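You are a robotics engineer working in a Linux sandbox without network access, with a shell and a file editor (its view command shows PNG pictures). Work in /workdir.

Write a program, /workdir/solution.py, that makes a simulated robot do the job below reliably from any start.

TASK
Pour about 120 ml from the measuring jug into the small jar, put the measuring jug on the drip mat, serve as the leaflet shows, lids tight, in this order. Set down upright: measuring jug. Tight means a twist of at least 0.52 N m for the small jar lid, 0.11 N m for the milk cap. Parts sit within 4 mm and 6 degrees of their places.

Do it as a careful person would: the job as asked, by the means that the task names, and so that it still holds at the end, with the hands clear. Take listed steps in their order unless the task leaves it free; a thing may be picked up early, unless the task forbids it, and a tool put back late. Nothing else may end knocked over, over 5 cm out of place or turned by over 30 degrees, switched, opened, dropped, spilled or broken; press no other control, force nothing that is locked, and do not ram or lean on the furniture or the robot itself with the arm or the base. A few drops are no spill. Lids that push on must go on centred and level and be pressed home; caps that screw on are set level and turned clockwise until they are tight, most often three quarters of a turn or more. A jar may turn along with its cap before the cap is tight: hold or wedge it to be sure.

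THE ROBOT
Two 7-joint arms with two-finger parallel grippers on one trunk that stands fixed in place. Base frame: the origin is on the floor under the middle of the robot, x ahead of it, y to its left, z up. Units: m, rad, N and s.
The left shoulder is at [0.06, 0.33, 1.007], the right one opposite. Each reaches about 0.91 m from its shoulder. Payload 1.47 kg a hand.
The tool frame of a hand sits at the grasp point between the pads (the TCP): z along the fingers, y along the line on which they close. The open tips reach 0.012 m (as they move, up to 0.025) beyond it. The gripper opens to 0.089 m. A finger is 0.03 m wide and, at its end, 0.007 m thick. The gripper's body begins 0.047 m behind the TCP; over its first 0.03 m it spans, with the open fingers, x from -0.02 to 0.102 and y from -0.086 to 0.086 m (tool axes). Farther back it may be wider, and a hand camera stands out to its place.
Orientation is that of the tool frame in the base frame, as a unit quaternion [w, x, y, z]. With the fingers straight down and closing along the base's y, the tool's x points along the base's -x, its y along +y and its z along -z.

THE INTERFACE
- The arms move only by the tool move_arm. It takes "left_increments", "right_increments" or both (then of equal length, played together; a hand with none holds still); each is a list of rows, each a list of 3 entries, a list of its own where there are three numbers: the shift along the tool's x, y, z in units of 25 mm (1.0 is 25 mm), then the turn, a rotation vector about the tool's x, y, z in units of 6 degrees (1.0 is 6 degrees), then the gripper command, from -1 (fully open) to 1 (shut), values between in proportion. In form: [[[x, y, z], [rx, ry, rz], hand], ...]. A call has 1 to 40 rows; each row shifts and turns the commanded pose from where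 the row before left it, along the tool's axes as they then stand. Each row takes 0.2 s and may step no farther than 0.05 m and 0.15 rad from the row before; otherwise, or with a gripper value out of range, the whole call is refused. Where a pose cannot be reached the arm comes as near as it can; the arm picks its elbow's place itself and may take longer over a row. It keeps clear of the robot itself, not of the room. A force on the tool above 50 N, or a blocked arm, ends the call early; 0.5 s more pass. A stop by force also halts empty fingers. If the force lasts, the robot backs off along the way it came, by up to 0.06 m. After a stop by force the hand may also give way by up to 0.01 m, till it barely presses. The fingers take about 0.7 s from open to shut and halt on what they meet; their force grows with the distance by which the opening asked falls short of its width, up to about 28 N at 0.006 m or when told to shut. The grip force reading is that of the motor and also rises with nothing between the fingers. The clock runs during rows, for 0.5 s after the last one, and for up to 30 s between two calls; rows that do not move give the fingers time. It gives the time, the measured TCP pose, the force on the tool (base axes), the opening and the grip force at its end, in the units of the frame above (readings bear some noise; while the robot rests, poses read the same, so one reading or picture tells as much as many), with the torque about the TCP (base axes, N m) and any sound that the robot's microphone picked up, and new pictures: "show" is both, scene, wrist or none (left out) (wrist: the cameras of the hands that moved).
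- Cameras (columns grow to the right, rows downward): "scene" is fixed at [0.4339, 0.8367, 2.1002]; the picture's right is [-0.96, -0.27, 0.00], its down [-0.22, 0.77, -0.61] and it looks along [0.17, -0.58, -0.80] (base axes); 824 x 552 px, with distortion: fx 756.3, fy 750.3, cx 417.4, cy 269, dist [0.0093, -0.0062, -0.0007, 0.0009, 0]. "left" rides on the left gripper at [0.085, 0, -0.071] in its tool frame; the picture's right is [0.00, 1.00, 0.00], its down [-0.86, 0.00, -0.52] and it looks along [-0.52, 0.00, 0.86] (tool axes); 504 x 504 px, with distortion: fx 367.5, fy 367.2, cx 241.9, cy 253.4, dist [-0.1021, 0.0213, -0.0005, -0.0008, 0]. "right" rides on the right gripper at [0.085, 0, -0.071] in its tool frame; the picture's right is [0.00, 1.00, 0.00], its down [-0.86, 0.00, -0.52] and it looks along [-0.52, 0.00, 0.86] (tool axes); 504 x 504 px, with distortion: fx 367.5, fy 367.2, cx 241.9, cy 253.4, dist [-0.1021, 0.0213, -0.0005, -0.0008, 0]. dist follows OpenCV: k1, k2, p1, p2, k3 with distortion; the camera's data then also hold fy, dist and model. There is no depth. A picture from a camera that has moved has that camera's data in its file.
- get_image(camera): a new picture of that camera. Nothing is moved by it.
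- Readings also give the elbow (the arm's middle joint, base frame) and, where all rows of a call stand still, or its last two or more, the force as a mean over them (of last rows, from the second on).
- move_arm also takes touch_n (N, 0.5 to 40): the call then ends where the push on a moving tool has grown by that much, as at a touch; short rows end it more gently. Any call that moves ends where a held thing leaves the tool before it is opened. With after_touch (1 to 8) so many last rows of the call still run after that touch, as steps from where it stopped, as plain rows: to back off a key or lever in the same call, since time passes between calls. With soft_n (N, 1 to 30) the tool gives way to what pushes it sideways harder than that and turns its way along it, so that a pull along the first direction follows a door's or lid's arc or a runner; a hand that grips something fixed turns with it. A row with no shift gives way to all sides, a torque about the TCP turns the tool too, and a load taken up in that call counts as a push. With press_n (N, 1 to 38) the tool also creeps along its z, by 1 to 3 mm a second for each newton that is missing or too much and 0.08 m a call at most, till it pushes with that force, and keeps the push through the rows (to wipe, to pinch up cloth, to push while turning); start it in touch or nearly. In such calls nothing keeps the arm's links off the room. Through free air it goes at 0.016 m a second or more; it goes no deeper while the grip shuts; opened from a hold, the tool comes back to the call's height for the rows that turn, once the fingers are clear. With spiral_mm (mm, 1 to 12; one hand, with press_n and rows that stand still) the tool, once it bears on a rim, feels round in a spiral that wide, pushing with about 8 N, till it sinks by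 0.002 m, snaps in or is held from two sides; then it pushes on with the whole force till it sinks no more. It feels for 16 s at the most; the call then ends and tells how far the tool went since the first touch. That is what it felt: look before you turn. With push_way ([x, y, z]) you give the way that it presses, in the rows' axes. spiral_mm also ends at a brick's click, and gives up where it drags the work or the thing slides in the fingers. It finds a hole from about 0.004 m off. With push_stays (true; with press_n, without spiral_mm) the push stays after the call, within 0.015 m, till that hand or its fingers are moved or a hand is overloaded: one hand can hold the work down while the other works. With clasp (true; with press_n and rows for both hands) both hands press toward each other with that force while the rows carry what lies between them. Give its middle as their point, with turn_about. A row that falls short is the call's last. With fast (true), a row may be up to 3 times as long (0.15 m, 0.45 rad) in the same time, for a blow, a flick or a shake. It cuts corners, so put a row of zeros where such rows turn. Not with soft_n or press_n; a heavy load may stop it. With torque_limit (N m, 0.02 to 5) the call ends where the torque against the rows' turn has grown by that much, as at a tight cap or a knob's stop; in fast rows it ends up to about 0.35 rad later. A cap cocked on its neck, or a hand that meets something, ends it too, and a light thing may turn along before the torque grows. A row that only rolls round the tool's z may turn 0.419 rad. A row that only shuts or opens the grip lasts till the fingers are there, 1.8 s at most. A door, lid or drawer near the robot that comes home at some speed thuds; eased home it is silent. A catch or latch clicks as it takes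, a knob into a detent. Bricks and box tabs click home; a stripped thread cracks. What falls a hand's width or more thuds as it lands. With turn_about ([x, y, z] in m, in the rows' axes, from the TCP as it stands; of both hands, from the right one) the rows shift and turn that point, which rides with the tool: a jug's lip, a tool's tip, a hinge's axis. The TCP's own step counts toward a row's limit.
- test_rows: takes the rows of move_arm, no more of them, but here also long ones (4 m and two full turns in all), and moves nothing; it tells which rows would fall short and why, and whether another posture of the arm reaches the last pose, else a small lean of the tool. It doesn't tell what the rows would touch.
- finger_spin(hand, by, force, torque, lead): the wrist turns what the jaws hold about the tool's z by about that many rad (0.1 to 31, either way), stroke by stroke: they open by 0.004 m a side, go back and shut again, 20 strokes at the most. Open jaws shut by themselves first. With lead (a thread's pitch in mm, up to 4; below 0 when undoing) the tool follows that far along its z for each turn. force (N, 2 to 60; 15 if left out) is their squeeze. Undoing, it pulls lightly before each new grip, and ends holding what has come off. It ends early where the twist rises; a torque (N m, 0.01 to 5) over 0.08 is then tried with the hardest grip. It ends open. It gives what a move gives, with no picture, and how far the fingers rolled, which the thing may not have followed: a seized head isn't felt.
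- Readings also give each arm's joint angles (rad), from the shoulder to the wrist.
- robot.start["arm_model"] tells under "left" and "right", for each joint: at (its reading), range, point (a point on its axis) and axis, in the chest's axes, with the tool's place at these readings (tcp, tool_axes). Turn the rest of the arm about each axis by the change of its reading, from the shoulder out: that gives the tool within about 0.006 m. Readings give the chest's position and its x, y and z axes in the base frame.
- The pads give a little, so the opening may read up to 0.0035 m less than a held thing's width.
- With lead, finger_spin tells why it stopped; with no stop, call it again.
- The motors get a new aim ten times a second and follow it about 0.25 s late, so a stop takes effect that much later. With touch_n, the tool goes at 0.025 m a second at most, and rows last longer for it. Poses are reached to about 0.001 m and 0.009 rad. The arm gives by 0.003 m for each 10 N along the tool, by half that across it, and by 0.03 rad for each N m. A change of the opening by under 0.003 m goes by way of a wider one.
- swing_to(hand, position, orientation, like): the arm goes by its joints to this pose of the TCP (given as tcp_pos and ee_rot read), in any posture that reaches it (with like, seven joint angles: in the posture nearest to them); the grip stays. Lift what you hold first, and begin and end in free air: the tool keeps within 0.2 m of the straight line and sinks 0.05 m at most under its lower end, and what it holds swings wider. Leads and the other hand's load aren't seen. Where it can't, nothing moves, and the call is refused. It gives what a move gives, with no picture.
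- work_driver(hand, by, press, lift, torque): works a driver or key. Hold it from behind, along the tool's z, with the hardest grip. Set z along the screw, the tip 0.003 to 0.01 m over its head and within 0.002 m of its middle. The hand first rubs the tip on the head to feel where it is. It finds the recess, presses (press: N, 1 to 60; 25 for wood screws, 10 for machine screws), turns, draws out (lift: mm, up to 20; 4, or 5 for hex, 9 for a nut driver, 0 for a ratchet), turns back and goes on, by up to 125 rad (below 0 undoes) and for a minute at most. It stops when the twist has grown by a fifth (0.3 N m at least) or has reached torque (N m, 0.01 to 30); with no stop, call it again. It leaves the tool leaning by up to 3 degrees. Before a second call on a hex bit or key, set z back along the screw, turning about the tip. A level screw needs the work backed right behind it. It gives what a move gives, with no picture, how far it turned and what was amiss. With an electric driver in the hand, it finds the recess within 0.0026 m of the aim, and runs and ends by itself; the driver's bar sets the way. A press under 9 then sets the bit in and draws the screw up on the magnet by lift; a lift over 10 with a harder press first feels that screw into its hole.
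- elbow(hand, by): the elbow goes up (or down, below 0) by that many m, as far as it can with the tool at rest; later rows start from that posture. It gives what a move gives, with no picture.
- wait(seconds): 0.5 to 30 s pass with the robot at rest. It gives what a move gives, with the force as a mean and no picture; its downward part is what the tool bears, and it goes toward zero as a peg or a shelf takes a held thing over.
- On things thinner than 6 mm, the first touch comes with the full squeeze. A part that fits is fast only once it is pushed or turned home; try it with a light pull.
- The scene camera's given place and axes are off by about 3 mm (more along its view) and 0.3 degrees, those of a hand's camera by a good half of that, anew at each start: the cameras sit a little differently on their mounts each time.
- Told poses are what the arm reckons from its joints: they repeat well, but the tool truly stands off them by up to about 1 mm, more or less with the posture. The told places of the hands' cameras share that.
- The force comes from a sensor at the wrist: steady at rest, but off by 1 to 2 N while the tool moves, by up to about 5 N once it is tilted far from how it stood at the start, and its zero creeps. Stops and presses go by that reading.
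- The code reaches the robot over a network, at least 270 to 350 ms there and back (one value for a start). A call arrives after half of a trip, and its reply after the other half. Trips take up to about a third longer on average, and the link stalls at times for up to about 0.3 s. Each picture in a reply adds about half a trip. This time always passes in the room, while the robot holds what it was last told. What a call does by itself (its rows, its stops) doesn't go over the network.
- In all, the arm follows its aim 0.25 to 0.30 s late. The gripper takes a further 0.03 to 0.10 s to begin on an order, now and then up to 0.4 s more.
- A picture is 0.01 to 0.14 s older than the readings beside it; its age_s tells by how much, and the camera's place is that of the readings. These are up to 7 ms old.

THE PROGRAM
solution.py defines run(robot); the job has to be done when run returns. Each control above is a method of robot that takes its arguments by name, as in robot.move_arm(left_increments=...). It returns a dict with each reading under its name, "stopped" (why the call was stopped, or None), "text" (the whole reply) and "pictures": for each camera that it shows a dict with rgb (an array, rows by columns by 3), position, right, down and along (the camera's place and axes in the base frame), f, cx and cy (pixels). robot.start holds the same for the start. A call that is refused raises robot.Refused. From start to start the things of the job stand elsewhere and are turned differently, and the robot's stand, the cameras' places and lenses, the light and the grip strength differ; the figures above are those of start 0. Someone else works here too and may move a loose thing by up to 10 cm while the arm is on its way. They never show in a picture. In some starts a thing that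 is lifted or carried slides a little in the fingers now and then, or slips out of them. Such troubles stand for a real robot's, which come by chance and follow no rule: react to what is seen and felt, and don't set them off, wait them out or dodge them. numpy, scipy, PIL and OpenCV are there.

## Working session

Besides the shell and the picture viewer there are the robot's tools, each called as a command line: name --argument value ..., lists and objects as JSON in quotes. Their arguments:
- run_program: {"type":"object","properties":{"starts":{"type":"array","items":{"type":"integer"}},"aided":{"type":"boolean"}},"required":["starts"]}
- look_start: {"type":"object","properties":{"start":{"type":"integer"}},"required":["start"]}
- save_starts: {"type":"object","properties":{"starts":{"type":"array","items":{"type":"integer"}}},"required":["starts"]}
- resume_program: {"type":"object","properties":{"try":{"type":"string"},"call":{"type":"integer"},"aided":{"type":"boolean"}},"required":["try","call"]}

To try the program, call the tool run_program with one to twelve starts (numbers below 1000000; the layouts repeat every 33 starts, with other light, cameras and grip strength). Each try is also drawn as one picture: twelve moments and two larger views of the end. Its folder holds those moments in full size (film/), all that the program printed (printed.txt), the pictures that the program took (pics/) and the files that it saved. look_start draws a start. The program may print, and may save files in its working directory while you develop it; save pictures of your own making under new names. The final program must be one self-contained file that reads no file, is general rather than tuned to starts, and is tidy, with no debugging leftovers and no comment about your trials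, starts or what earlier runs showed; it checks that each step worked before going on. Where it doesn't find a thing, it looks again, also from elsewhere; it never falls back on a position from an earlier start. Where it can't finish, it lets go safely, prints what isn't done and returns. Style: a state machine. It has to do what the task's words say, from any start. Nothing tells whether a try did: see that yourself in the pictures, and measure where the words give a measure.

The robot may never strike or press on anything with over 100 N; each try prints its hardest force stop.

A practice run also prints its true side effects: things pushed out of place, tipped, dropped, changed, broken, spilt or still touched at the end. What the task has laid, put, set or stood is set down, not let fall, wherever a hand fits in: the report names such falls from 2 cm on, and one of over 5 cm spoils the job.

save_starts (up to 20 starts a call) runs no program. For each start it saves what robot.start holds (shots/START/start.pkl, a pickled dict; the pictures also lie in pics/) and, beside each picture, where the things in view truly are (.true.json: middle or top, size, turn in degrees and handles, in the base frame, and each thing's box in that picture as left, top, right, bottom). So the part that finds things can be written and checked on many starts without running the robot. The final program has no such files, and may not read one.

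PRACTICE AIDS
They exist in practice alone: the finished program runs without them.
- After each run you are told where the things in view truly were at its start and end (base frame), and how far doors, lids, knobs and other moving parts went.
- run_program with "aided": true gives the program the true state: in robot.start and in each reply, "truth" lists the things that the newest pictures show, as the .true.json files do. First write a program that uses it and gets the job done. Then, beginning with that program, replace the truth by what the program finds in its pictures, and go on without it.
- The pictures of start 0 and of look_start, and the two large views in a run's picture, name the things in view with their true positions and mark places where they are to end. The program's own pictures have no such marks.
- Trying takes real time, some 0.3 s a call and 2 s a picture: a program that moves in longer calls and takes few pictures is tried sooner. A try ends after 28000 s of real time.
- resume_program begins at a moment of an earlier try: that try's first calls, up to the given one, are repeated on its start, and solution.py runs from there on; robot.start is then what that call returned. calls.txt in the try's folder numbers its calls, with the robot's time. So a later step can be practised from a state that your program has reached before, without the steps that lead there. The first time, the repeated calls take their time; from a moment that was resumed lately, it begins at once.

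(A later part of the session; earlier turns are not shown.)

```bash
cd /workdir && cat src/00_head.py src/10_geometry.py src/20_model.py
```

```text
"""Pours a coffee order into the small jar and serves it on the board as the leaflet shows.

The file is built up in layers: geometry, the arms' model, motion, vision, and the state machine of the job.
Lengths are in metres, poses are 4 x 4 matrices in the base frame, and joint angles are in radians;
all other angles are in degrees.
"""
import itertools

import cv2
import numpy as np
from scipy.spatial.transform import Rotation


# ----------------------------------------------------------------------------------------------- geometry

X, Y, Z = np.eye(3)
COUNTER = 0.900


def norm(v):
    return np.linalg.norm(v, axis=-1)


def unit(v):
    return v / np.maximum(norm(v), 1e-12)[..., None]


def wrap(angle):
    return (angle + 180) % 360 - 180


def direction(heading):
    a = np.radians(heading)
    return np.stack([np.cos(a), np.sin(a), np.zeros_like(a)], -1)


def heading_of(v):
    return np.degrees(np.arctan2(v[..., 1], v[..., 0]))


def lean_of(pose):
    """Angle between a pose's z and the vertical."""
    return np.degrees(np.arccos(np.clip(pose[..., 2, 2], -1, 1)))


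def spin(rotation_vector):
    return Rotation.from_rotvec(rotation_vector).as_matrix()


def frame(position=(0, 0, 0), yaw=0.0):
    pose = np.eye(4)
    c, s = np.cos(np.radians(yaw)), np.sin(np.radians(yaw))
    pose[:2, :2] = [[c, -s], [s, c]]
    pose[:3, 3] = position
    return pose


def inverse(pose):
    return np.linalg.inv(pose)


def origin(pose):
    return pose[..., :3, 3].copy()


def yaw_of(pose):
    return heading_of(pose[..., :3, 0])


def apply(pose, points):
    """Points of a frame (or of a stack of frames) in that frame's parent."""
    points = np.asarray(points, float)
    offset = pose[..., :3, 3] if points.ndim == 1 else pose[..., None, :3, 3]
    return points @ np.swapaxes(pose[..., :3, :3], -1, -2) + offset


def shifted(pose, by):
    moved = pose.copy()
    moved[..., :3, 3] += by
    return moved


def turned(pose, axis, angle, about=None):
    about = origin(pose) if about is None else about
    turn = np.eye(4)
    turn[:3, :3] = spin(unit(np.asarray(axis, float)) * np.radians(angle))
    turn[:3, 3] = about - turn[:3, :3] @ about
    return turn @ pose


def tool_pose(position, heading, pitch):
    """The fingers point along heading, pitch below the level. Beyond 90 the camera is underneath."""
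    c, s = np.cos(np.radians(pitch)), np.sin(np.radians(pitch))
    pose = frame(position, heading)
    pose[:3, :3] = pose[:3, :3] @ [[s, 0, c], [0, -1, 0], [c, 0, -s]]
    return pose


def backed(pose, distance):
    return shifted(pose, -distance * pose[..., :3, 2])


def turn_between(a, b):
    """Rotation vector, in a's axes, that takes pose a to pose b."""
    return Rotation.from_matrix(np.swapaxes(a[..., :3, :3], -1, -2) @ b[..., :3, :3]).as_rotvec()


def blend(a, b, share):
    pose = shifted(a, share * (origin(b) - origin(a)))
    pose[..., :3, :3] = a[..., :3, :3] @ spin(share * turn_between(a, b))
    return pose


def steps_between(a, b, step, turn):
    return int(np.ceil(max(np.max(norm(origin(b) - origin(a))) / step, np.max(norm(turn_between(a, b))) / turn, 1)))


def densify(strokes, step=0.02, turn=0.14):
    """Strokes (count, key poses, 4, 4) with poses filled in between their key poses."""
    poses = [strokes[:, 0]]
    for k in range(1, strokes.shape[1]):
        a, b = strokes[:, k - 1], strokes[:, k]
        count = steps_between(a, b, step, turn)
        poses += [blend(a, b, (i + 1) / count) for i in range(count)]
    return np.stack(poses, 1)


def block(centre, half_x, half_y, low, high, yaw=0.0, rounding=0.0):
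    """An obstacle: an upright box whose upright edges may be rounded."""
    return (centre[0], centre[1], half_x, half_y, low, high, yaw, rounding)


def post(centre, radius, low, high):
    return block(centre, radius, radius, low, high, 0.0, radius)


def distance_to(blocks, points, horizon=0.12):
    """Distance from each point to the nearest block, up to the horizon."""
    x, y, z = np.ascontiguousarray(points.reshape(-1, 3).T)
    nearest = np.full(len(x), horizon)
    for cx, cy, half_x, half_y, low, high, yaw, rounding in blocks:
        c, s = np.cos(np.radians(yaw)), np.sin(np.radians(yaw))
        near = np.flatnonzero((z < high + horizon)
                              & (abs(x - cx) < abs(c) * half_x + abs(s) * half_y + horizon)
                              & (abs(y - cy) < abs(s) * half_x + abs(c) * half_y + horizon))
        dx, dy = x[near] - cx, y[near] - cy
        a, b = abs(c * dx + s * dy) - half_x + rounding, abs(c * dy - s * dx) - half_y + rounding
        flat = np.hypot(np.maximum(a, 0), np.maximum(b, 0)) + np.minimum(np.maximum(a, b), 0) - rounding
        up = np.maximum(z[near] - high, low - z[near])
        gap = np.hypot(np.maximum(flat, 0), np.maximum(up, 0)) + np.minimum(np.maximum(flat, up), 0)
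        nearest[near] = np.minimum(nearest[near], gap)
    return nearest.reshape(points.shape[:-1])


# ----------------------------------------------------------------------------------------- the arms' model

OPEN = 0.089
LINK_OFFSETS = np.array([[0, 0, 0], [0, 0, 0], [0, 0, 0.293], [0.0525, 0, 0], [-0.0775, 0, 0.3425], [0, 0, 0],
                         [-0.076, 0, 0.097], [0, 0, 0.150]])
TOOL = 7
ELBOW_STRAIGHT = 0.40
# Capsules round the left arm (the right one is its mirror image): link, one end, other end, radius.
ARM_CAPSULES = [
    (0, (0, 0, -0.11), (0, 0, 0), 0.055), (1, (0, -0.085, 0), (0, -0.08, 0.11), 0.05),
    (2, (0, 0, -0.18), (0, 0, -0.06), 0.05), (3, (0, -0.005, 0), (0, 0.085, 0), 0.05),
    (3, (-0.06, 0.07, 0.06), (-0.0775, 0, 0.11), 0.047), (4, (0, 0, -0.19), (0, 0, -0.14), 0.046),
    (4, (0, 0.04, -0.1), (0, 0.07, -0.06), 0.035), (4, (0, 0.07, -0.03), (0, 0.06, 0), 0.04),
    (5, (0, 0.025, 0), (0, -0.012, 0), 0.044), (5, (-0.038, 0, 0), (-0.038, 0, 0), 0.04),
    (5, (-0.076, 0, 0), (-0.076, 0, 0.075), 0.043)]
PALM_BALLS = [(0, 0, -0.14, 0.04), (0, 0, -0.11, 0.038), (0, -0.025, -0.072, 0.027), (0, 0.025, -0.072, 0.027),
              (0.09, 0, -0.083, 0.02), (0.06, 0, -0.11, 0.012), (-0.055, 0, -0.115, 0.018), (-0.055, 0, -0.09, 0.018),
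              (0, 0.05, -0.135, 0.012), (0, -0.05, -0.135, 0.012)]
# Balls round one finger: across it, out from its pad, back from its tip, radius.
FINGER_BALLS = [(x, 0.004, back, 0.0045) for x in (-0.011, 0, 0.011) for back in (0.0045, 0.015)] + [
    (-0.009, 0.007, 0.028, 0.0075), (0.009, 0.007, 0.028, 0.0075), (-0.006, 0.018, 0.042, 0.012),
    (0.006, 0.018, 0.042, 0.012), (0, 0.03, 0.058, 0.012)]
ARM_MARGIN, PALM_MARGIN, FINGER_MARGIN, BODY_MARGIN = 0.008, 0.004, 0.0005, 0.012


def tip_reach(width):
    """How far the finger tips stand beyond the TCP at an opening."""
    return np.sqrt(0.055 ** 2 - (width / 2 - 0.009) ** 2) - 0.030


def hand_balls(widths):
    """Balls (x, y, z, radius, softness) round the gripper at each of some openings, in the tool frame."""
    balls = [(x, y, z, r + PALM_MARGIN, 0.008) for x, y, z, r in PALM_BALLS]
    for width, side in itertools.product(widths, (-1, 1)):
        balls += [(x, side * (width / 2 + out), tip_reach(width) - back, r + FINGER_MARGIN, 0.003)
                  for x, out, back, r in FINGER_BALLS]
    return np.array(balls)


def joint_turns(angles, about_y):
    c, s = np.cos(angles), np.sin(angles)
    i, j, fixed = (2, 0, 1) if about_y else (0, 1, 2)
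    turns = np.zeros(np.shape(angles) + (3, 3))
    turns[..., i, i], turns[..., i, j], turns[..., j, i], turns[..., j, j] = c, -s, s, c
    turns[..., fixed, fixed] = 1
    return turns


class ArmModel:
    """Kinematics and outline of one arm; all methods work on stacks of postures or poses."""

    def __init__(self, description, chest):
        self.shoulder = np.array(description["point"][0]) + chest
        self.side = np.sign(self.shoulder[1])
        self.low, self.high = np.array(description["range"]).T
        self.sense = np.where(np.arange(7) % 2, 1, -self.side)
        links, balls = [], []
        for link, a, b, radius in ARM_CAPSULES:
            for x, y, z in np.linspace(a, b, 1 + int(np.ceil(norm(np.subtract(a, b)) / radius))):
                links.append(link)
                balls.append((x, y * self.side, z, radius + ARM_MARGIN, 0.015))
        self.links, self.balls = np.array(links), np.array(balls)

    def frames(self, postures):
        """Poses of the seven links and of the tool."""
        postures = np.asarray(postures)
        frames = np.zeros(postures.shape[:-1] + (8, 4, 4))
        axes, position = np.eye(3), self.shoulder
        for i, offset in enumerate(LINK_OFFSETS):
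            position = position + axes @ offset
            axes = axes * [-1, -1, 1] if i == TOOL else axes @ joint_turns(postures[..., i] * self.sense[i], i % 2)
            frames[..., i, :3, :3], frames[..., i, :3, 3] = axes, position
        frames[..., 3, 3] = 1
        return frames

    def tool(self, postures):
        return self.frames(postures)[..., TOOL, :, :]

    def centres(self, postures, hand):
        """Centres of the arm's balls, followed by those of the hand's."""
        frames = self.frames(postures)
        parts = [apply(frames[..., link, :, :], self.balls[self.links == link, :3]) for link in np.unique(self.links)]
        return np.concatenate(parts + [apply(frames[..., TOOL, :, :], hand[:, :3])], -2)

    def solve(self, poses):
        """The postures that reach each pose, sampled by their last joint, and the number of the pose of each."""
        last = np.arange(-2.94, 2.95, 0.06)
        owner, last = np.repeat(np.arange(len(poses)), len(last)), np.tile(last, len(poses))
        sixth = (poses[owner, :3, :3] * [-1, -1, 1]) @ joint_turns(-last, False)
        reach = origin(poses)[owner] - sixth @ (LINK_OFFSETS[6] + LINK_OFFSETS[7]) - self.shoulder
        upper, fore = LINK_OFFSETS[2] + LINK_OFFSETS[3], LINK_OFFSETS[4]
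        cosine = (norm(reach) ** 2 - upper @ upper - fore @ fore) / (2 * norm(upper) * norm(fore))
        elbow = ELBOW_STRAIGHT + np.arccos(np.clip(cosine, -1, 1))
        bent, line, hinge = unit(upper + joint_turns(elbow, True) @ fore), unit(reach), sixth[:, :, 1]
        along = np.sum(hinge * line, 1)
        across = hinge - along[:, None] * line
        swivel = -along / np.tan(elbow - np.arctan2(bent[:, 0], bent[:, 2])) / np.maximum(norm(across), 1e-9)
        keep = (abs(cosine) < 1) & (abs(swivel) < 1)
        owner, last, sixth, elbow, bent, line, across, swivel = (
            v[keep] for v in (owner, last, sixth, elbow, bent, line, unit(across), swivel[:, None]))
        postures = []
        for elbow_side, shoulder_side in itertools.product((1, -1), repeat=2):
            out = swivel * across + elbow_side * np.sqrt(1 - swivel ** 2) * np.cross(line, across)
            third = np.stack([out, np.cross(line, out), line], 2) @ np.stack([np.cross(Y, bent), Y + 0 * bent, bent], 1)
            wrist = np.swapaxes(third @ joint_turns(elbow, True), 1, 2) @ sixth
            signed = shoulder_side * third
            postures.append(self.sense * np.stack([
                np.arctan2(signed[:, 1, 2], signed[:, 0, 2]), shoulder_side * np.arccos(np.clip(third[:, 2, 2], -1, 1)),
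                np.arctan2(signed[:, 2, 1], -signed[:, 2, 0]), elbow, np.arctan2(-wrist[:, 0, 1], wrist[:, 1, 1]),
                np.arctan2(-wrist[:, 2, 0], wrist[:, 2, 2]), last], 1))
        postures, owner = np.concatenate(postures), np.tile(owner, 4)
        keep = np.isfinite(self.strain(postures))
        return postures[keep], owner[keep]

    def track(self, postures, paths):
        """The postures that the arm takes by itself along paths of poses; NaN where it falls short."""
        trail = []
        for k in range(paths.shape[1]):
            before = postures
            for _ in range(3):
                frames = self.frames(postures)
                tool = frames[:, TOOL]
                axes = np.where((np.arange(7) % 2)[:, None], frames[:, :7, :3, 1], -self.side * frames[:, :7, :3, 2])
                rates = np.concatenate([np.cross(axes, origin(tool)[:, None] - origin(frames[:, :7])), axes], 2)
                twist = (tool[:, :3, :3] @ turn_between(tool, paths[:, k])[..., None])[..., 0]
                miss = np.concatenate([origin(paths[:, k]) - origin(tool), twist], 1)
                gram = np.swapaxes(rates, 1, 2) @ rates + 1e-6 * np.eye(6)
                postures = postures + np.clip((rates @ np.linalg.solve(gram, miss[..., None]))[..., 0], -0.5, 0.5)
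            lost = (norm(miss) > 0.002) | (abs(postures - before).max(1) > 0.45)
            trail.append(np.where(lost[:, None], np.nan, postures))
        return np.stack(trail, 1)

    def strain(self, postures):
        """How awkward postures are; infinite at a joint's end or with the elbow straight."""
        room = np.minimum(postures - self.low, self.high - postures)
        bend = postures[..., 3] - ELBOW_STRAIGHT
        cost = (np.exp(-room / 0.15).sum(-1) + 3 * np.exp(-bend / 0.2)
                + np.maximum(abs(postures[..., 0] - 0.3) - 1.2, 0) + np.maximum(abs(postures[..., 2]) - 1.3, 0)
                + 0.3 * np.maximum(abs(postures[..., 4]) - 1.6, 0) + 0.5 * np.maximum(0.3 - postures[..., 5], 0))
        return np.where((room.min(-1) > 0.08) & (bend > 0.17), cost, np.inf)
```

```bash
cd /workdir && cat src/30_motion.py src/35_things.py
```

```text
# ------------------------------------------------------------------------------------------------- motion

class Setback(Exception):
    """A step did not work out; the state machine looks again and has another go."""


class Failure(Exception):
    """The job cannot be finished."""


class Plan:
    """One of several offered strokes, with the postures at its two ends and its cost."""

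    def __init__(self, index, stroke, first, last, cost):
        self.index, self.stroke, self.first, self.last, self.cost = index, stroke, first, last, cost


class Arm:
    """Plans and makes the moves of one arm so that it stays clear of the room and of the other arm.

    held is the thing in the hand, hold its pose in the tool frame, and grasp the way it was taken.
    """

    def __init__(self, robot, name, readings):
        self.robot, self.name, self.readings = robot, name, readings
        self.model = ArmModel(robot.start["arm_model"][name], robot.start["chest position"][2] * Z)
        self.other = None
        self.opening, self.settled = OPEN, True
        self.held = self.hold = self.grasp = None
        self.random = np.random.default_rng(0)

    def reading(self, what):
        return np.array(self.readings[f"{self.name}_{what}"], float)

    @property
    def posture(self):
        return self.reading("joint angles")

    @property
    def width(self):
        return float(self.reading("width"))

    @property
    def pose(self):
        pose = frame(self.reading("tcp_pos"))
        pose[:3, :3] = Rotation.from_quat(np.roll(self.reading("ee_rot"), -1)).as_matrix()
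        return pose

    def hand(self):
        """Balls round the gripper as it is now and round what it holds."""
        balls = hand_balls([self.width])
        return np.concatenate([balls, self.held.balls(self.hold)]) if self.held else balls

    def outline(self, posture=None, hand=None):
        """Centres and radii of all balls round this arm."""
        hand = self.hand() if hand is None else hand
        centres = self.model.centres(self.posture if posture is None else posture, hand)
        return centres, np.concatenate([self.model.balls, hand])[:, 3]

    # Planning

    def gaps(self, postures, hand, blocks, other=None):
        """Free distance of every ball in each posture from the room, the other arm and the arm itself."""
        centres, radii = self.outline(postures, hand)
        gaps = distance_to(blocks, centres) - radii
        far_centres, far_radii = self.other.outline() if other is None else other
        squared = (centres ** 2).sum(-1)[..., None] + (far_centres ** 2).sum(-1) - 2 * centres @ far_centres.T
        gaps = np.minimum(gaps, (np.sqrt(abs(squared)) - far_radii).min(-1) - radii - BODY_MARGIN)
        links = np.concatenate([self.model.links, np.full(len(hand), TOOL)])
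        for outer, inner in ((links >= 5, links <= 2), (links == TOOL, (links == 3) | (links == 4))):
            outer = outer & (radii > 0.012)
            apart = norm(centres[..., outer, None, :] - centres[..., None, inner, :]) - radii[inner]
            gaps[..., outer] = np.minimum(gaps[..., outer], apart.min(-1) - radii[outer] + ARM_MARGIN)
        return gaps

    @staticmethod
    def crowding(gaps, balls):
        """Cost of being near to things; infinite on contact."""
        cost = np.sqrt(np.exp(-2 * np.maximum(gaps, 0) / balls[:, 4]).sum(-1))
        return np.where(gaps.min(-1) > 0, 3 * cost, np.inf)

    def effort(self, postures, hand, blocks, other=None):
        balls = np.concatenate([self.model.balls, hand])
        return self.model.strain(postures) + self.crowding(self.gaps(postures, hand, blocks, other), balls)

    def rate(self, strokes, hand, blocks, costs=0.0, other=None, near=None, breadth=60):
        """Plans for those of the strokes (lists of key poses) that the arm can make, the best first."""
        strokes = np.array(strokes)
        if not len(strokes):
            return []
        near = self.posture if near is None else near
        paths = densify(strokes)
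        costs = np.zeros(len(strokes)) + costs
        first_guess = costs + self.crowding(distance_to(blocks, apply(paths, hand[:, :3])) - hand[:, 3], hand).max(1)
        free = np.flatnonzero(np.isfinite(first_guess))
        postures, owner = self.model.solve(strokes[free, -1])
        owner = free[owner]
        score = first_guess[owner] + self.model.strain(postures) + 0.15 * norm(postures - near)
        postures, owner = self.shortlist(postures, owner, score, breadth, 30)
        score = costs[owner] + self.effort(postures, hand, blocks, other) + 0.15 * norm(postures - near)
        postures, owner = self.shortlist(postures, owner, score, breadth, 4)
        if not len(owner):
            return []
        trails = self.model.track(postures, paths[owner, ::-1])[:, ::-1]
        whole = np.isfinite(self.model.strain(trails)).all(1)
        trails, owner = trails[whole], owner[whole]
        score = costs[owner] + self.effort(trails, hand, blocks, other).max(1) + 0.15 * norm(trails[:, 0] - near)
        plans = {}
        for i in np.argsort(score):
            if np.isfinite(score[i]) and owner[i] not in plans:
                plans[owner[i]] = Plan(owner[i], strokes[owner[i]], trails[i, 0], trails[i, -1], score[i])
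        return list(plans.values())

    @staticmethod
    def shortlist(postures, owner, score, owners, each):
        """The best few clearly different postures of each of the best owners."""
        order = np.argsort(score)
        order = order[np.isfinite(score[order])]
        cells = np.column_stack([owner[order], np.round(postures[order][:, [0, 2, 4]] / 0.45)])
        order = order[np.sort(np.unique(cells, axis=0, return_index=True)[1])]
        best = list(dict.fromkeys(owner[order]))[:owners]
        keep = np.array([i for number in best for i in order[owner[order] == number][:each]], int)
        return postures[keep], owner[keep]

    def swing_costs(self, starts, ends, blocks, floor, upright):
        """Cost of straight joint moves; infinite where one is not clear or tips the load too far."""
        hand = self.hand()
        span = abs(ends - starts).max(-1)
        shares = np.linspace(0, 1, int(np.clip(span.max() / 0.04, 12, 60)))[None, :, None]
        postures = starts[:, None] * (1 - shares) + ends[:, None] * shares
        tools = self.model.tool(postures)
        places = origin(tools)
        straying = norm(places - places[:, :1] * (1 - shares) - places[:, -1:] * shares).max(1)
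        sinking = np.minimum(places[:, 0, 2], places[:, -1, 2]) - places[..., 2].min(1)
        good = (straying < 0.15) & (sinking < 0.035)
        if upright:
            axis, limit = upright
            good &= (tools[..., 2, :3] @ axis).min(1) > np.cos(np.radians(limit))
        costs = np.full(len(span), np.inf)
        balls = np.concatenate([self.model.balls, hand])
        crowding = self.crowding((self.gaps(postures[good], hand, blocks) - floor) / 2, balls)
        costs[good] = 1 + span[good] + 2 * crowding.mean(1) + crowding.max(1)
        return costs

    def route(self, goal, blocks, upright=None):
        """Postures to swing through to the goal, or None. upright: an axis of the tool, and how far it may lean."""
        start, hand = self.posture, self.hand()
        ends = np.array([start, goal])
        floor = np.minimum(self.gaps(ends, hand, blocks).min(0) - 0.001, 0)
        direct = self.swing_costs(ends[:1], ends[1:], blocks, floor, upright)[0]
        if direct < self.swing_costs(ends, ends, blocks, floor, None).max() + abs(goal - start).max() + 0.7:
            return [goal]
        for count in (24, 70):
            stops = self.stopovers(start, goal, count, upright is None)
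            stops = stops[np.isfinite(self.effort(stops, hand, blocks))]
            if not len(stops):
                continue
            out = self.swing_costs(start + 0 * stops, stops, blocks, floor, upright)
            home = self.swing_costs(stops, goal + 0 * stops, blocks, floor, upright)
            if np.isfinite(min(direct, (out + home).min())):
                return [goal] if direct < (out + home).min() else [stops[np.argmin(out + home)], goal]
            pairs = np.array([(i, j) for i in np.argsort(out)[:12] for j in np.argsort(home)[:12]
                              if np.isfinite(out[i] + home[j])], int).reshape(-1, 2)
            if len(pairs):
                i, j = pairs.T
                total = out[i] + self.swing_costs(stops[i], stops[j], blocks, floor, upright) + home[j]
                if np.isfinite(total.min()):
                    return [*stops[pairs[np.argmin(total)]], goal]
        return None

    def stopovers(self, start, goal, count, may_tip):
        """Postures that hold the tool somewhere above the way between two postures."""
        a, b = self.model.tool(np.array([start, goal]))
        shares = np.clip(self.random.uniform(-0.15, 1.15, count), 0, 1)
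        between = start + shares[:, None] * (goal - start)
        poses = np.array([blend(a, b, share) for share in shares])
        swung = self.model.tool(between)
        for i, pose in enumerate(poses):
            turn = swung[i, :3, :3] @ pose[:3, :3].T
            if not may_tip:
                turn = spin(Z * np.arctan2(turn[1, 0] - turn[0, 1], turn[0, 0] + turn[1, 1]))
            pose[:3, :3] = turn @ pose[:3, :3]
        poses = shifted(poses, self.random.uniform([-0.12, -0.08, 0.02], [0.06, 0.08, 0.22], (count, 3)))
        postures, owner = self.model.solve(poses)
        return self.shortlist(postures, owner, norm(postures - between[owner]), count, 1)[0]

    # Moving

    def call(self, control, **arguments):
        before = self.pose
        reply = getattr(self.robot, control)(**arguments)
        self.readings.update(reply)
        self.settled = norm(origin(self.pose) - origin(before)) < 0.0015 and norm(turn_between(before, self.pose)) < 0.01
        return reply

    def settle(self):
        """Lets the arm come to rest after a move."""
        if not self.settled:
            self.call("wait", seconds=0.5)

    def travel(self, goal, blocks, upright=None):
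        """Swings to a posture; tells whether there was a way."""
        if abs(goal - self.posture).max() < 0.02:
            return True
        stops = self.route(goal, blocks, upright)
        for posture in stops or []:
            pose = self.model.tool(posture)
            quaternion = np.roll(Rotation.from_matrix(pose[:3, :3]).as_quat(), 1)
            try:
                reply = self.call("swing_to", hand=self.name, position=origin(pose).tolist(),
                                  orientation=quaternion.tolist(), like=posture.tolist())
            except self.robot.Refused:
                return False
            if reply["stopped"]:
                raise Setback(f"the {self.name} arm was stopped on its way: {reply['stopped']}")
        return stops is not None

    def command(self):
        return float(np.clip(1 - 2 * self.opening / OPEN, -1, 1))

    def play(self, rows, **options):
        """Plays rows; returns the last reply."""
        for first in range(0, len(rows), 40):
            reply = self.call("move_arm", **{f"{self.name}_increments": rows[first:first + 40]}, **options)
            if reply["stopped"]:
                break
        return reply

    def rows_through(self, poses, step, turn):
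        rows, at = [], self.pose
        for pose in poses:
            count = steps_between(at, pose, step, turn)
            shift, twist = (origin(pose) - origin(at)) / count, turn_between(at, pose) / count
            for i in range(count):
                axes = at[:3, :3] @ spin(twist * i)
                rows.append([(shift @ axes / 0.025).tolist(), (np.degrees(twist) / 6).tolist(), self.command()])
            at = pose
        return rows

    def probe(self, *poses, step=0.02, turn=0.12, **options):
        """Moves the tool in straight lines through poses; the move may be stopped on the way."""
        return self.play(self.rows_through(poses, step, turn), **options)

    def move(self, *poses, **options):
        """A straight move that has to run to its end."""
        reply = self.probe(*poses, **options)
        if reply["stopped"]:
            raise Setback(f"the {self.name} hand was stopped: {reply['stopped']}")
        return reply

    def stay(self, rows=1, **options):
        return self.play([[[0, 0, 0], [0, 0, 0], self.command()]] * rows, **options)

    def grip(self, opening, **options):
        self.opening = opening
        return self.stay(**options)


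# --------------------------------------------------------------------------------------------- the things

MM = 0.001
ALL_ROUND = tuple(range(0, 360, 15))


class Grasp:
    """A way to hold a thing: the tool's pose in the thing's frame, and the thing's width between the pads."""

    def __init__(self, tool, width, opening, cost):
        self.tool, self.width, self.opening, self.cost = tool, width, opening, cost


def grasps(point, width, beyond, pitches, best, headings=(0,), cost=0.0, slack=14):
    """Grasps of a point (mm) that lies beyond the TCP by so much; the nearer the best pitch, the better."""
    return [Grasp(backed(tool_pose(np.array(point) * MM, heading, pitch), beyond * MM), width * MM,
                  min((width + slack) * MM, OPEN), cost + abs(pitch - best) / 40)
            for heading in headings for pitch in pitches]


def spaced(reach, step):
    """Even steps from -reach to reach."""
    return np.linspace(-reach, reach, 1 + int(np.ceil(2 * reach / step - 1e-9))) if reach > 0 else np.zeros(1)


def drum(radius, low, high):
    return post((0, 0), radius * MM, low * MM, high * MM)


def slab(left, right, half_width, low, high):
    return block(((left + right) / 2 * MM, 0), (right - left) / 2 * MM, half_width * MM, low * MM, high * MM)


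class Thing:
    """A thing on the counter. Its frame sits in the middle of its foot, with z upward and x toward its handle."""

    def __init__(self, name, bulk, turns=(0,)):
        self.name, self.bulk, self.turns = name, bulk, turns
        self.height = max(part[5] for part in bulk)
        self.radius = max(part[3] for part in bulk)
        self.extent = max(norm(np.array([abs(part[0]) + part[2], part[3], self.height / 2])) for part in bulk)
        self.pose = None

    @property
    def middle(self):
        return apply(self.pose, Z * self.height / 2)

    @property
    def upright(self):
        return lean_of(self.pose) < 4

    def alike(self, poses):
        """All poses in which the thing is placed just as in one of these."""
        return [pose @ frame(yaw=turn) for pose in poses for turn in self.turns]

    def blocks(self, pose=None):
        """The thing as obstacles."""
        pose = self.pose if pose is None else pose
        if lean_of(pose) < 4:
            return [block(apply(pose, (x, y, 0)), half_x, half_y, pose[2, 3] + low, pose[2, 3] + high, yaw_of(pose), r)
                    for x, y, half_x, half_y, low, high, _, r in self.bulk]
        level, blocks = frame(yaw=heading_of(pose[:3, 2])), []
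        for x, _, half_x, half_y, low, high, _, _ in self.bulk:
            centre = apply(pose, (x, 0, (low + high) / 2))
            a, b, c = abs((level.T @ pose)[:3, :3]) @ (half_x, half_y, (high - low) / 2)
            blocks.append(block(centre, a, b, centre[2] - c, centre[2] + c, yaw_of(level)))
        return blocks

    def balls(self, pose):
        """Balls (x, y, z, radius, softness) that cover the thing."""
        balls = []
        for x, _, half_x, half_y, low, high, _, rounding in self.bulk:
            size = np.clip(half_y, 0.01, min(0.02, max(high - low, 0.01)))
            if rounding > size:
                plan = (rounding - size) * direction(np.arange(0, 360, 45))
            else:
                plan = np.outer(x + spaced(half_x - size, 2 * size), X)
            for point, z in itertools.product(plan, (low + high) / 2 + spaced((high - low - size) / 2, 1.5 * size)):
                balls.append((*apply(pose, point + z * Z), 1.15 * size + 0.002, 0.008))
        return np.array(balls)


BOARD = Thing("serving board", [slab(-150, 150, 58, 0, 26)])
HOLDER = Thing("garnish holder", [slab(-220, 220, 32, 0, 8), slab(150, 218, 17, 0, 30), slab(51, 113, 10, 0, 18)])
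MAT = Thing("drip mat", [slab(-55, 55, 55, 0, 7)])
JUG = Thing("measuring jug", [drum(38, 0, 55), drum(45, 55, 122), slab(-52, -40, 10, 105, 122),
                              slab(42, 75, 6, 33, 118)])
JAR = Thing("small jar", [drum(32, 0, 102), slab(32, 63, 6, 17, 81)])
CLOSED_JAR = Thing("closed jar", [drum(32, 0, 105), slab(32, 63, 6, 17, 81)])
LID = Thing("jar lid", [drum(32, 0, 14)], ALL_ROUND)
BOTTLE = Thing("milk bottle", [drum(20, 0, 56), drum(13, 56, 74)], ALL_ROUND)
CAP = Thing("milk cap", [drum(17, 0, 14)], ALL_ROUND)
VIAL = Thing("syrup vial", [drum(14, 0, 62)], ALL_ROUND)
CORK = Thing("cork", [drum(8, 0, 9), drum(12, 9, 21)], ALL_ROUND)
STRAW = Thing("straw", [drum(6, 0, 160)], ALL_ROUND)
STIRRER = Thing("stirrer", [drum(4, 0, 130), drum(7, 130, 150)], ALL_ROUND)
TAG = Thing("order tag", [slab(-25, 25, 2.5, 0, 46)])
COLLAR = Thing("pump collar", [drum(19, 0, 18)], ALL_ROUND)
THINGS = [BOARD, HOLDER, MAT, JUG, CLOSED_JAR, JAR, LID, STRAW, STIRRER, TAG, COLLAR, VIAL, CAP, BOTTLE, CORK]
FLAT = (BOARD, HOLDER, MAT)
MAT_FLOOR = 0.004

# Where the leaflet shows each part: in or on which thing, and its pose in that thing's frame.
PLACES = {thing: (base, frame(np.array(position) * MM, yaw)) for thing, base, position, yaw in [
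    (JAR, BOARD, (-90, 0, 14), 180), (LID, JAR, (0, 0, 91), 0), (BOTTLE, BOARD, (4.7, 15.6, 12), 0),
    (CAP, BOTTLE, (0, 0, 63), 0), (VIAL, BOARD, (65.7, 20, 12), 0), (CORK, VIAL, (0, 0, 52.7), 0),
    (STRAW, BOARD, (122, 34, 4), 0), (STIRRER, BOARD, (122, -20, 4), 0), (TAG, BOARD, (40, -40.3, 14), 0)]}
# How much higher a closure rests before it is screwed or pressed home.
PROUD = {LID: 0.005, CAP: 0.005, CORK: 0.002}

STEEP = (90, 75, 105, 60, 120)
GRASPS = {
    JAR: grasps((0, 0, 95), 57, 13, (90, 75, 60), 90, ALL_ROUND),
    CLOSED_JAR: grasps((0, 0, 98), 64, 10, STEEP, 90, ALL_ROUND),
    LID: grasps((0, 0, 7), 64, 14.5, (90,), 90) + grasps((0, 0, 10), 64, 16, (80, 100, 70, 110), 90, cost=1),
    BOTTLE: grasps((0, 0, 44), 40, 10, STEEP + (45, 130), 85),
    CAP: grasps((0, 0, 7), 34, 19, (90,), 90) + grasps((0, 0, 10), 34, 21, (80, 100, 70, 110), 90, cost=1),
    VIAL: grasps((0, 0, 40), 28, 14, STEEP + (45, 130), 85),
    CORK: grasps((0, 0, 15), 24, 20, STEEP, 90),
    STRAW: grasps((0, 0, 145), 12, 6, STEEP + (45, 135, 30), 80),
    STIRRER: grasps((0, 0, 140), 14, 8, STEEP + (45, 135, 30), 80),
    TAG: grasps((0, 0, 35), 5, 14, STEEP + (45, 135), 90, (0, 180))}
JAR_BY_HANDLE = (grasps((55, 0, 64), 11, 10, (15, 22, 30), 22, (180,), slack=30)
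                 + grasps((55, 0, 64), 11, 10, (135, 145, 155), 150, slack=30))
JUG_BY_HANDLE = (grasps((69, 0, 80), 10, 10, (20, 35), 35, (180,), slack=24)
                 + grasps((68, 0, 95), 10, 10, (50, 65), 35, (180,), slack=24)
                 + grasps((67, 0, 103), 10, 8, (80, 95), 35, (180,), slack=24))
JUG_BY_BODY = grasps((0, 0, 68), 78, 8, (15, 25), 20, range(-45, 46, 15), cost=1.5)
TWISTS = {LID: grasps((0, 0, 7), 64, 5, (90,), 90) + grasps((0, 0, 7), 64, 6, (80, 70, 60), 90, cost=2),
          CAP: grasps((0, 0, 7), 34, 10, (90,), 90) + grasps((0, 0, 7), 34, 11, (80, 70, 60), 90, cost=2)}

# The fixed things round the board, as offsets from its middle: x from and to, y from and to, and the top's height.
FURNITURE = [
    (0.02, 0.45, -0.605, -0.30, 0.9, 1.012), (0.08, 0.45, -0.56, -0.335, 1.0, 1.18), (0.3, 0.5, -0.6, -0.3, 1.0, 1.26),
    (-0.02, 0.1, -0.525, -0.37, 1.115, 1.155), (0.0, 0.02, -0.375, -0.325, 0.94, 0.99),
    (0.115, 0.38, 0.26, 0.48, 0.9, 1.1), (0.09, 0.40, 0.26, 0.48, 1.1, 1.40), (0.325, 0.5, -0.19, 0.19, 0.9, 1.2),
    (0.45, 1.0, -2.0, 2.0, 0.9, 2.0), (-0.07, 0.45, 0.55, 1.2, 0.9, 1.03), (0.15, 0.45, 0.5, 1.2, 0.9, 1.22),
    (-0.1, 0.45, -1.0, -0.6, 0.9, 0.94)]
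COUNTER_EDGE = -0.295
WORKSPACE = (0.65, 0.1)
TRUNK = [post((-0.105, 0), 0.04, 0.7, 2.0), block((0, 0), 0.2, 0.45, 0.6, 0.74)]


class Room:
    """What the arms have to keep clear of."""

    def __init__(self, centre):
        self.centre = np.array([centre[0], centre[1], COUNTER])
        self.counter = block(self.centre + (COUNTER_EDGE + 1) * X, 1, 2, 0, COUNTER)
        self.fixed = TRUNK + [block(self.centre + ((x0 + x1) / 2, (y0 + y1) / 2, 0), (x1 - x0) / 2, (y1 - y0) / 2,
                                    low, high) for x0, x1, y0, y1, low, high in FURNITURE]

    def clutter(self, *but):
        return self.fixed + [part for thing in THINGS if thing.pose is not None and thing not in but
                             for part in thing.blocks()]

    def blocks(self, *but):
        return [self.counter] + self.clutter(*but)

    def grid(self, step, margin):
        """Points all over the part of the counter where the work is done."""
        x, y = np.meshgrid(np.arange(COUNTER_EDGE + margin, 0.33, step), np.arange(-0.62, 0.55, step), indexing="ij")
        return self.centre + np.stack([x, y, 0 * x], -1)

    def free_spots(self, clearance, near, within, *but):
        """Bare spots of the counter within reach of some points, well apart; roomy ones near a point come first."""
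        spots = self.grid(0.01, 0.055).reshape(-1, 3)
        for point, reach in within:
            spots = spots[norm(spots[:, :2] - point[:2]) < reach]
        room = np.minimum(distance_to(self.clutter(*but), spots, 0.2) - clearance, 0.04)
        order = np.argsort(norm(spots - near) - 4 * room)
        spots = spots[order[room[order] > 0]]
        chosen = []
        while len(spots):
            chosen.append(spots[0])
            spots = spots[norm(spots - spots[0]) > 0.045]
        return chosen
```

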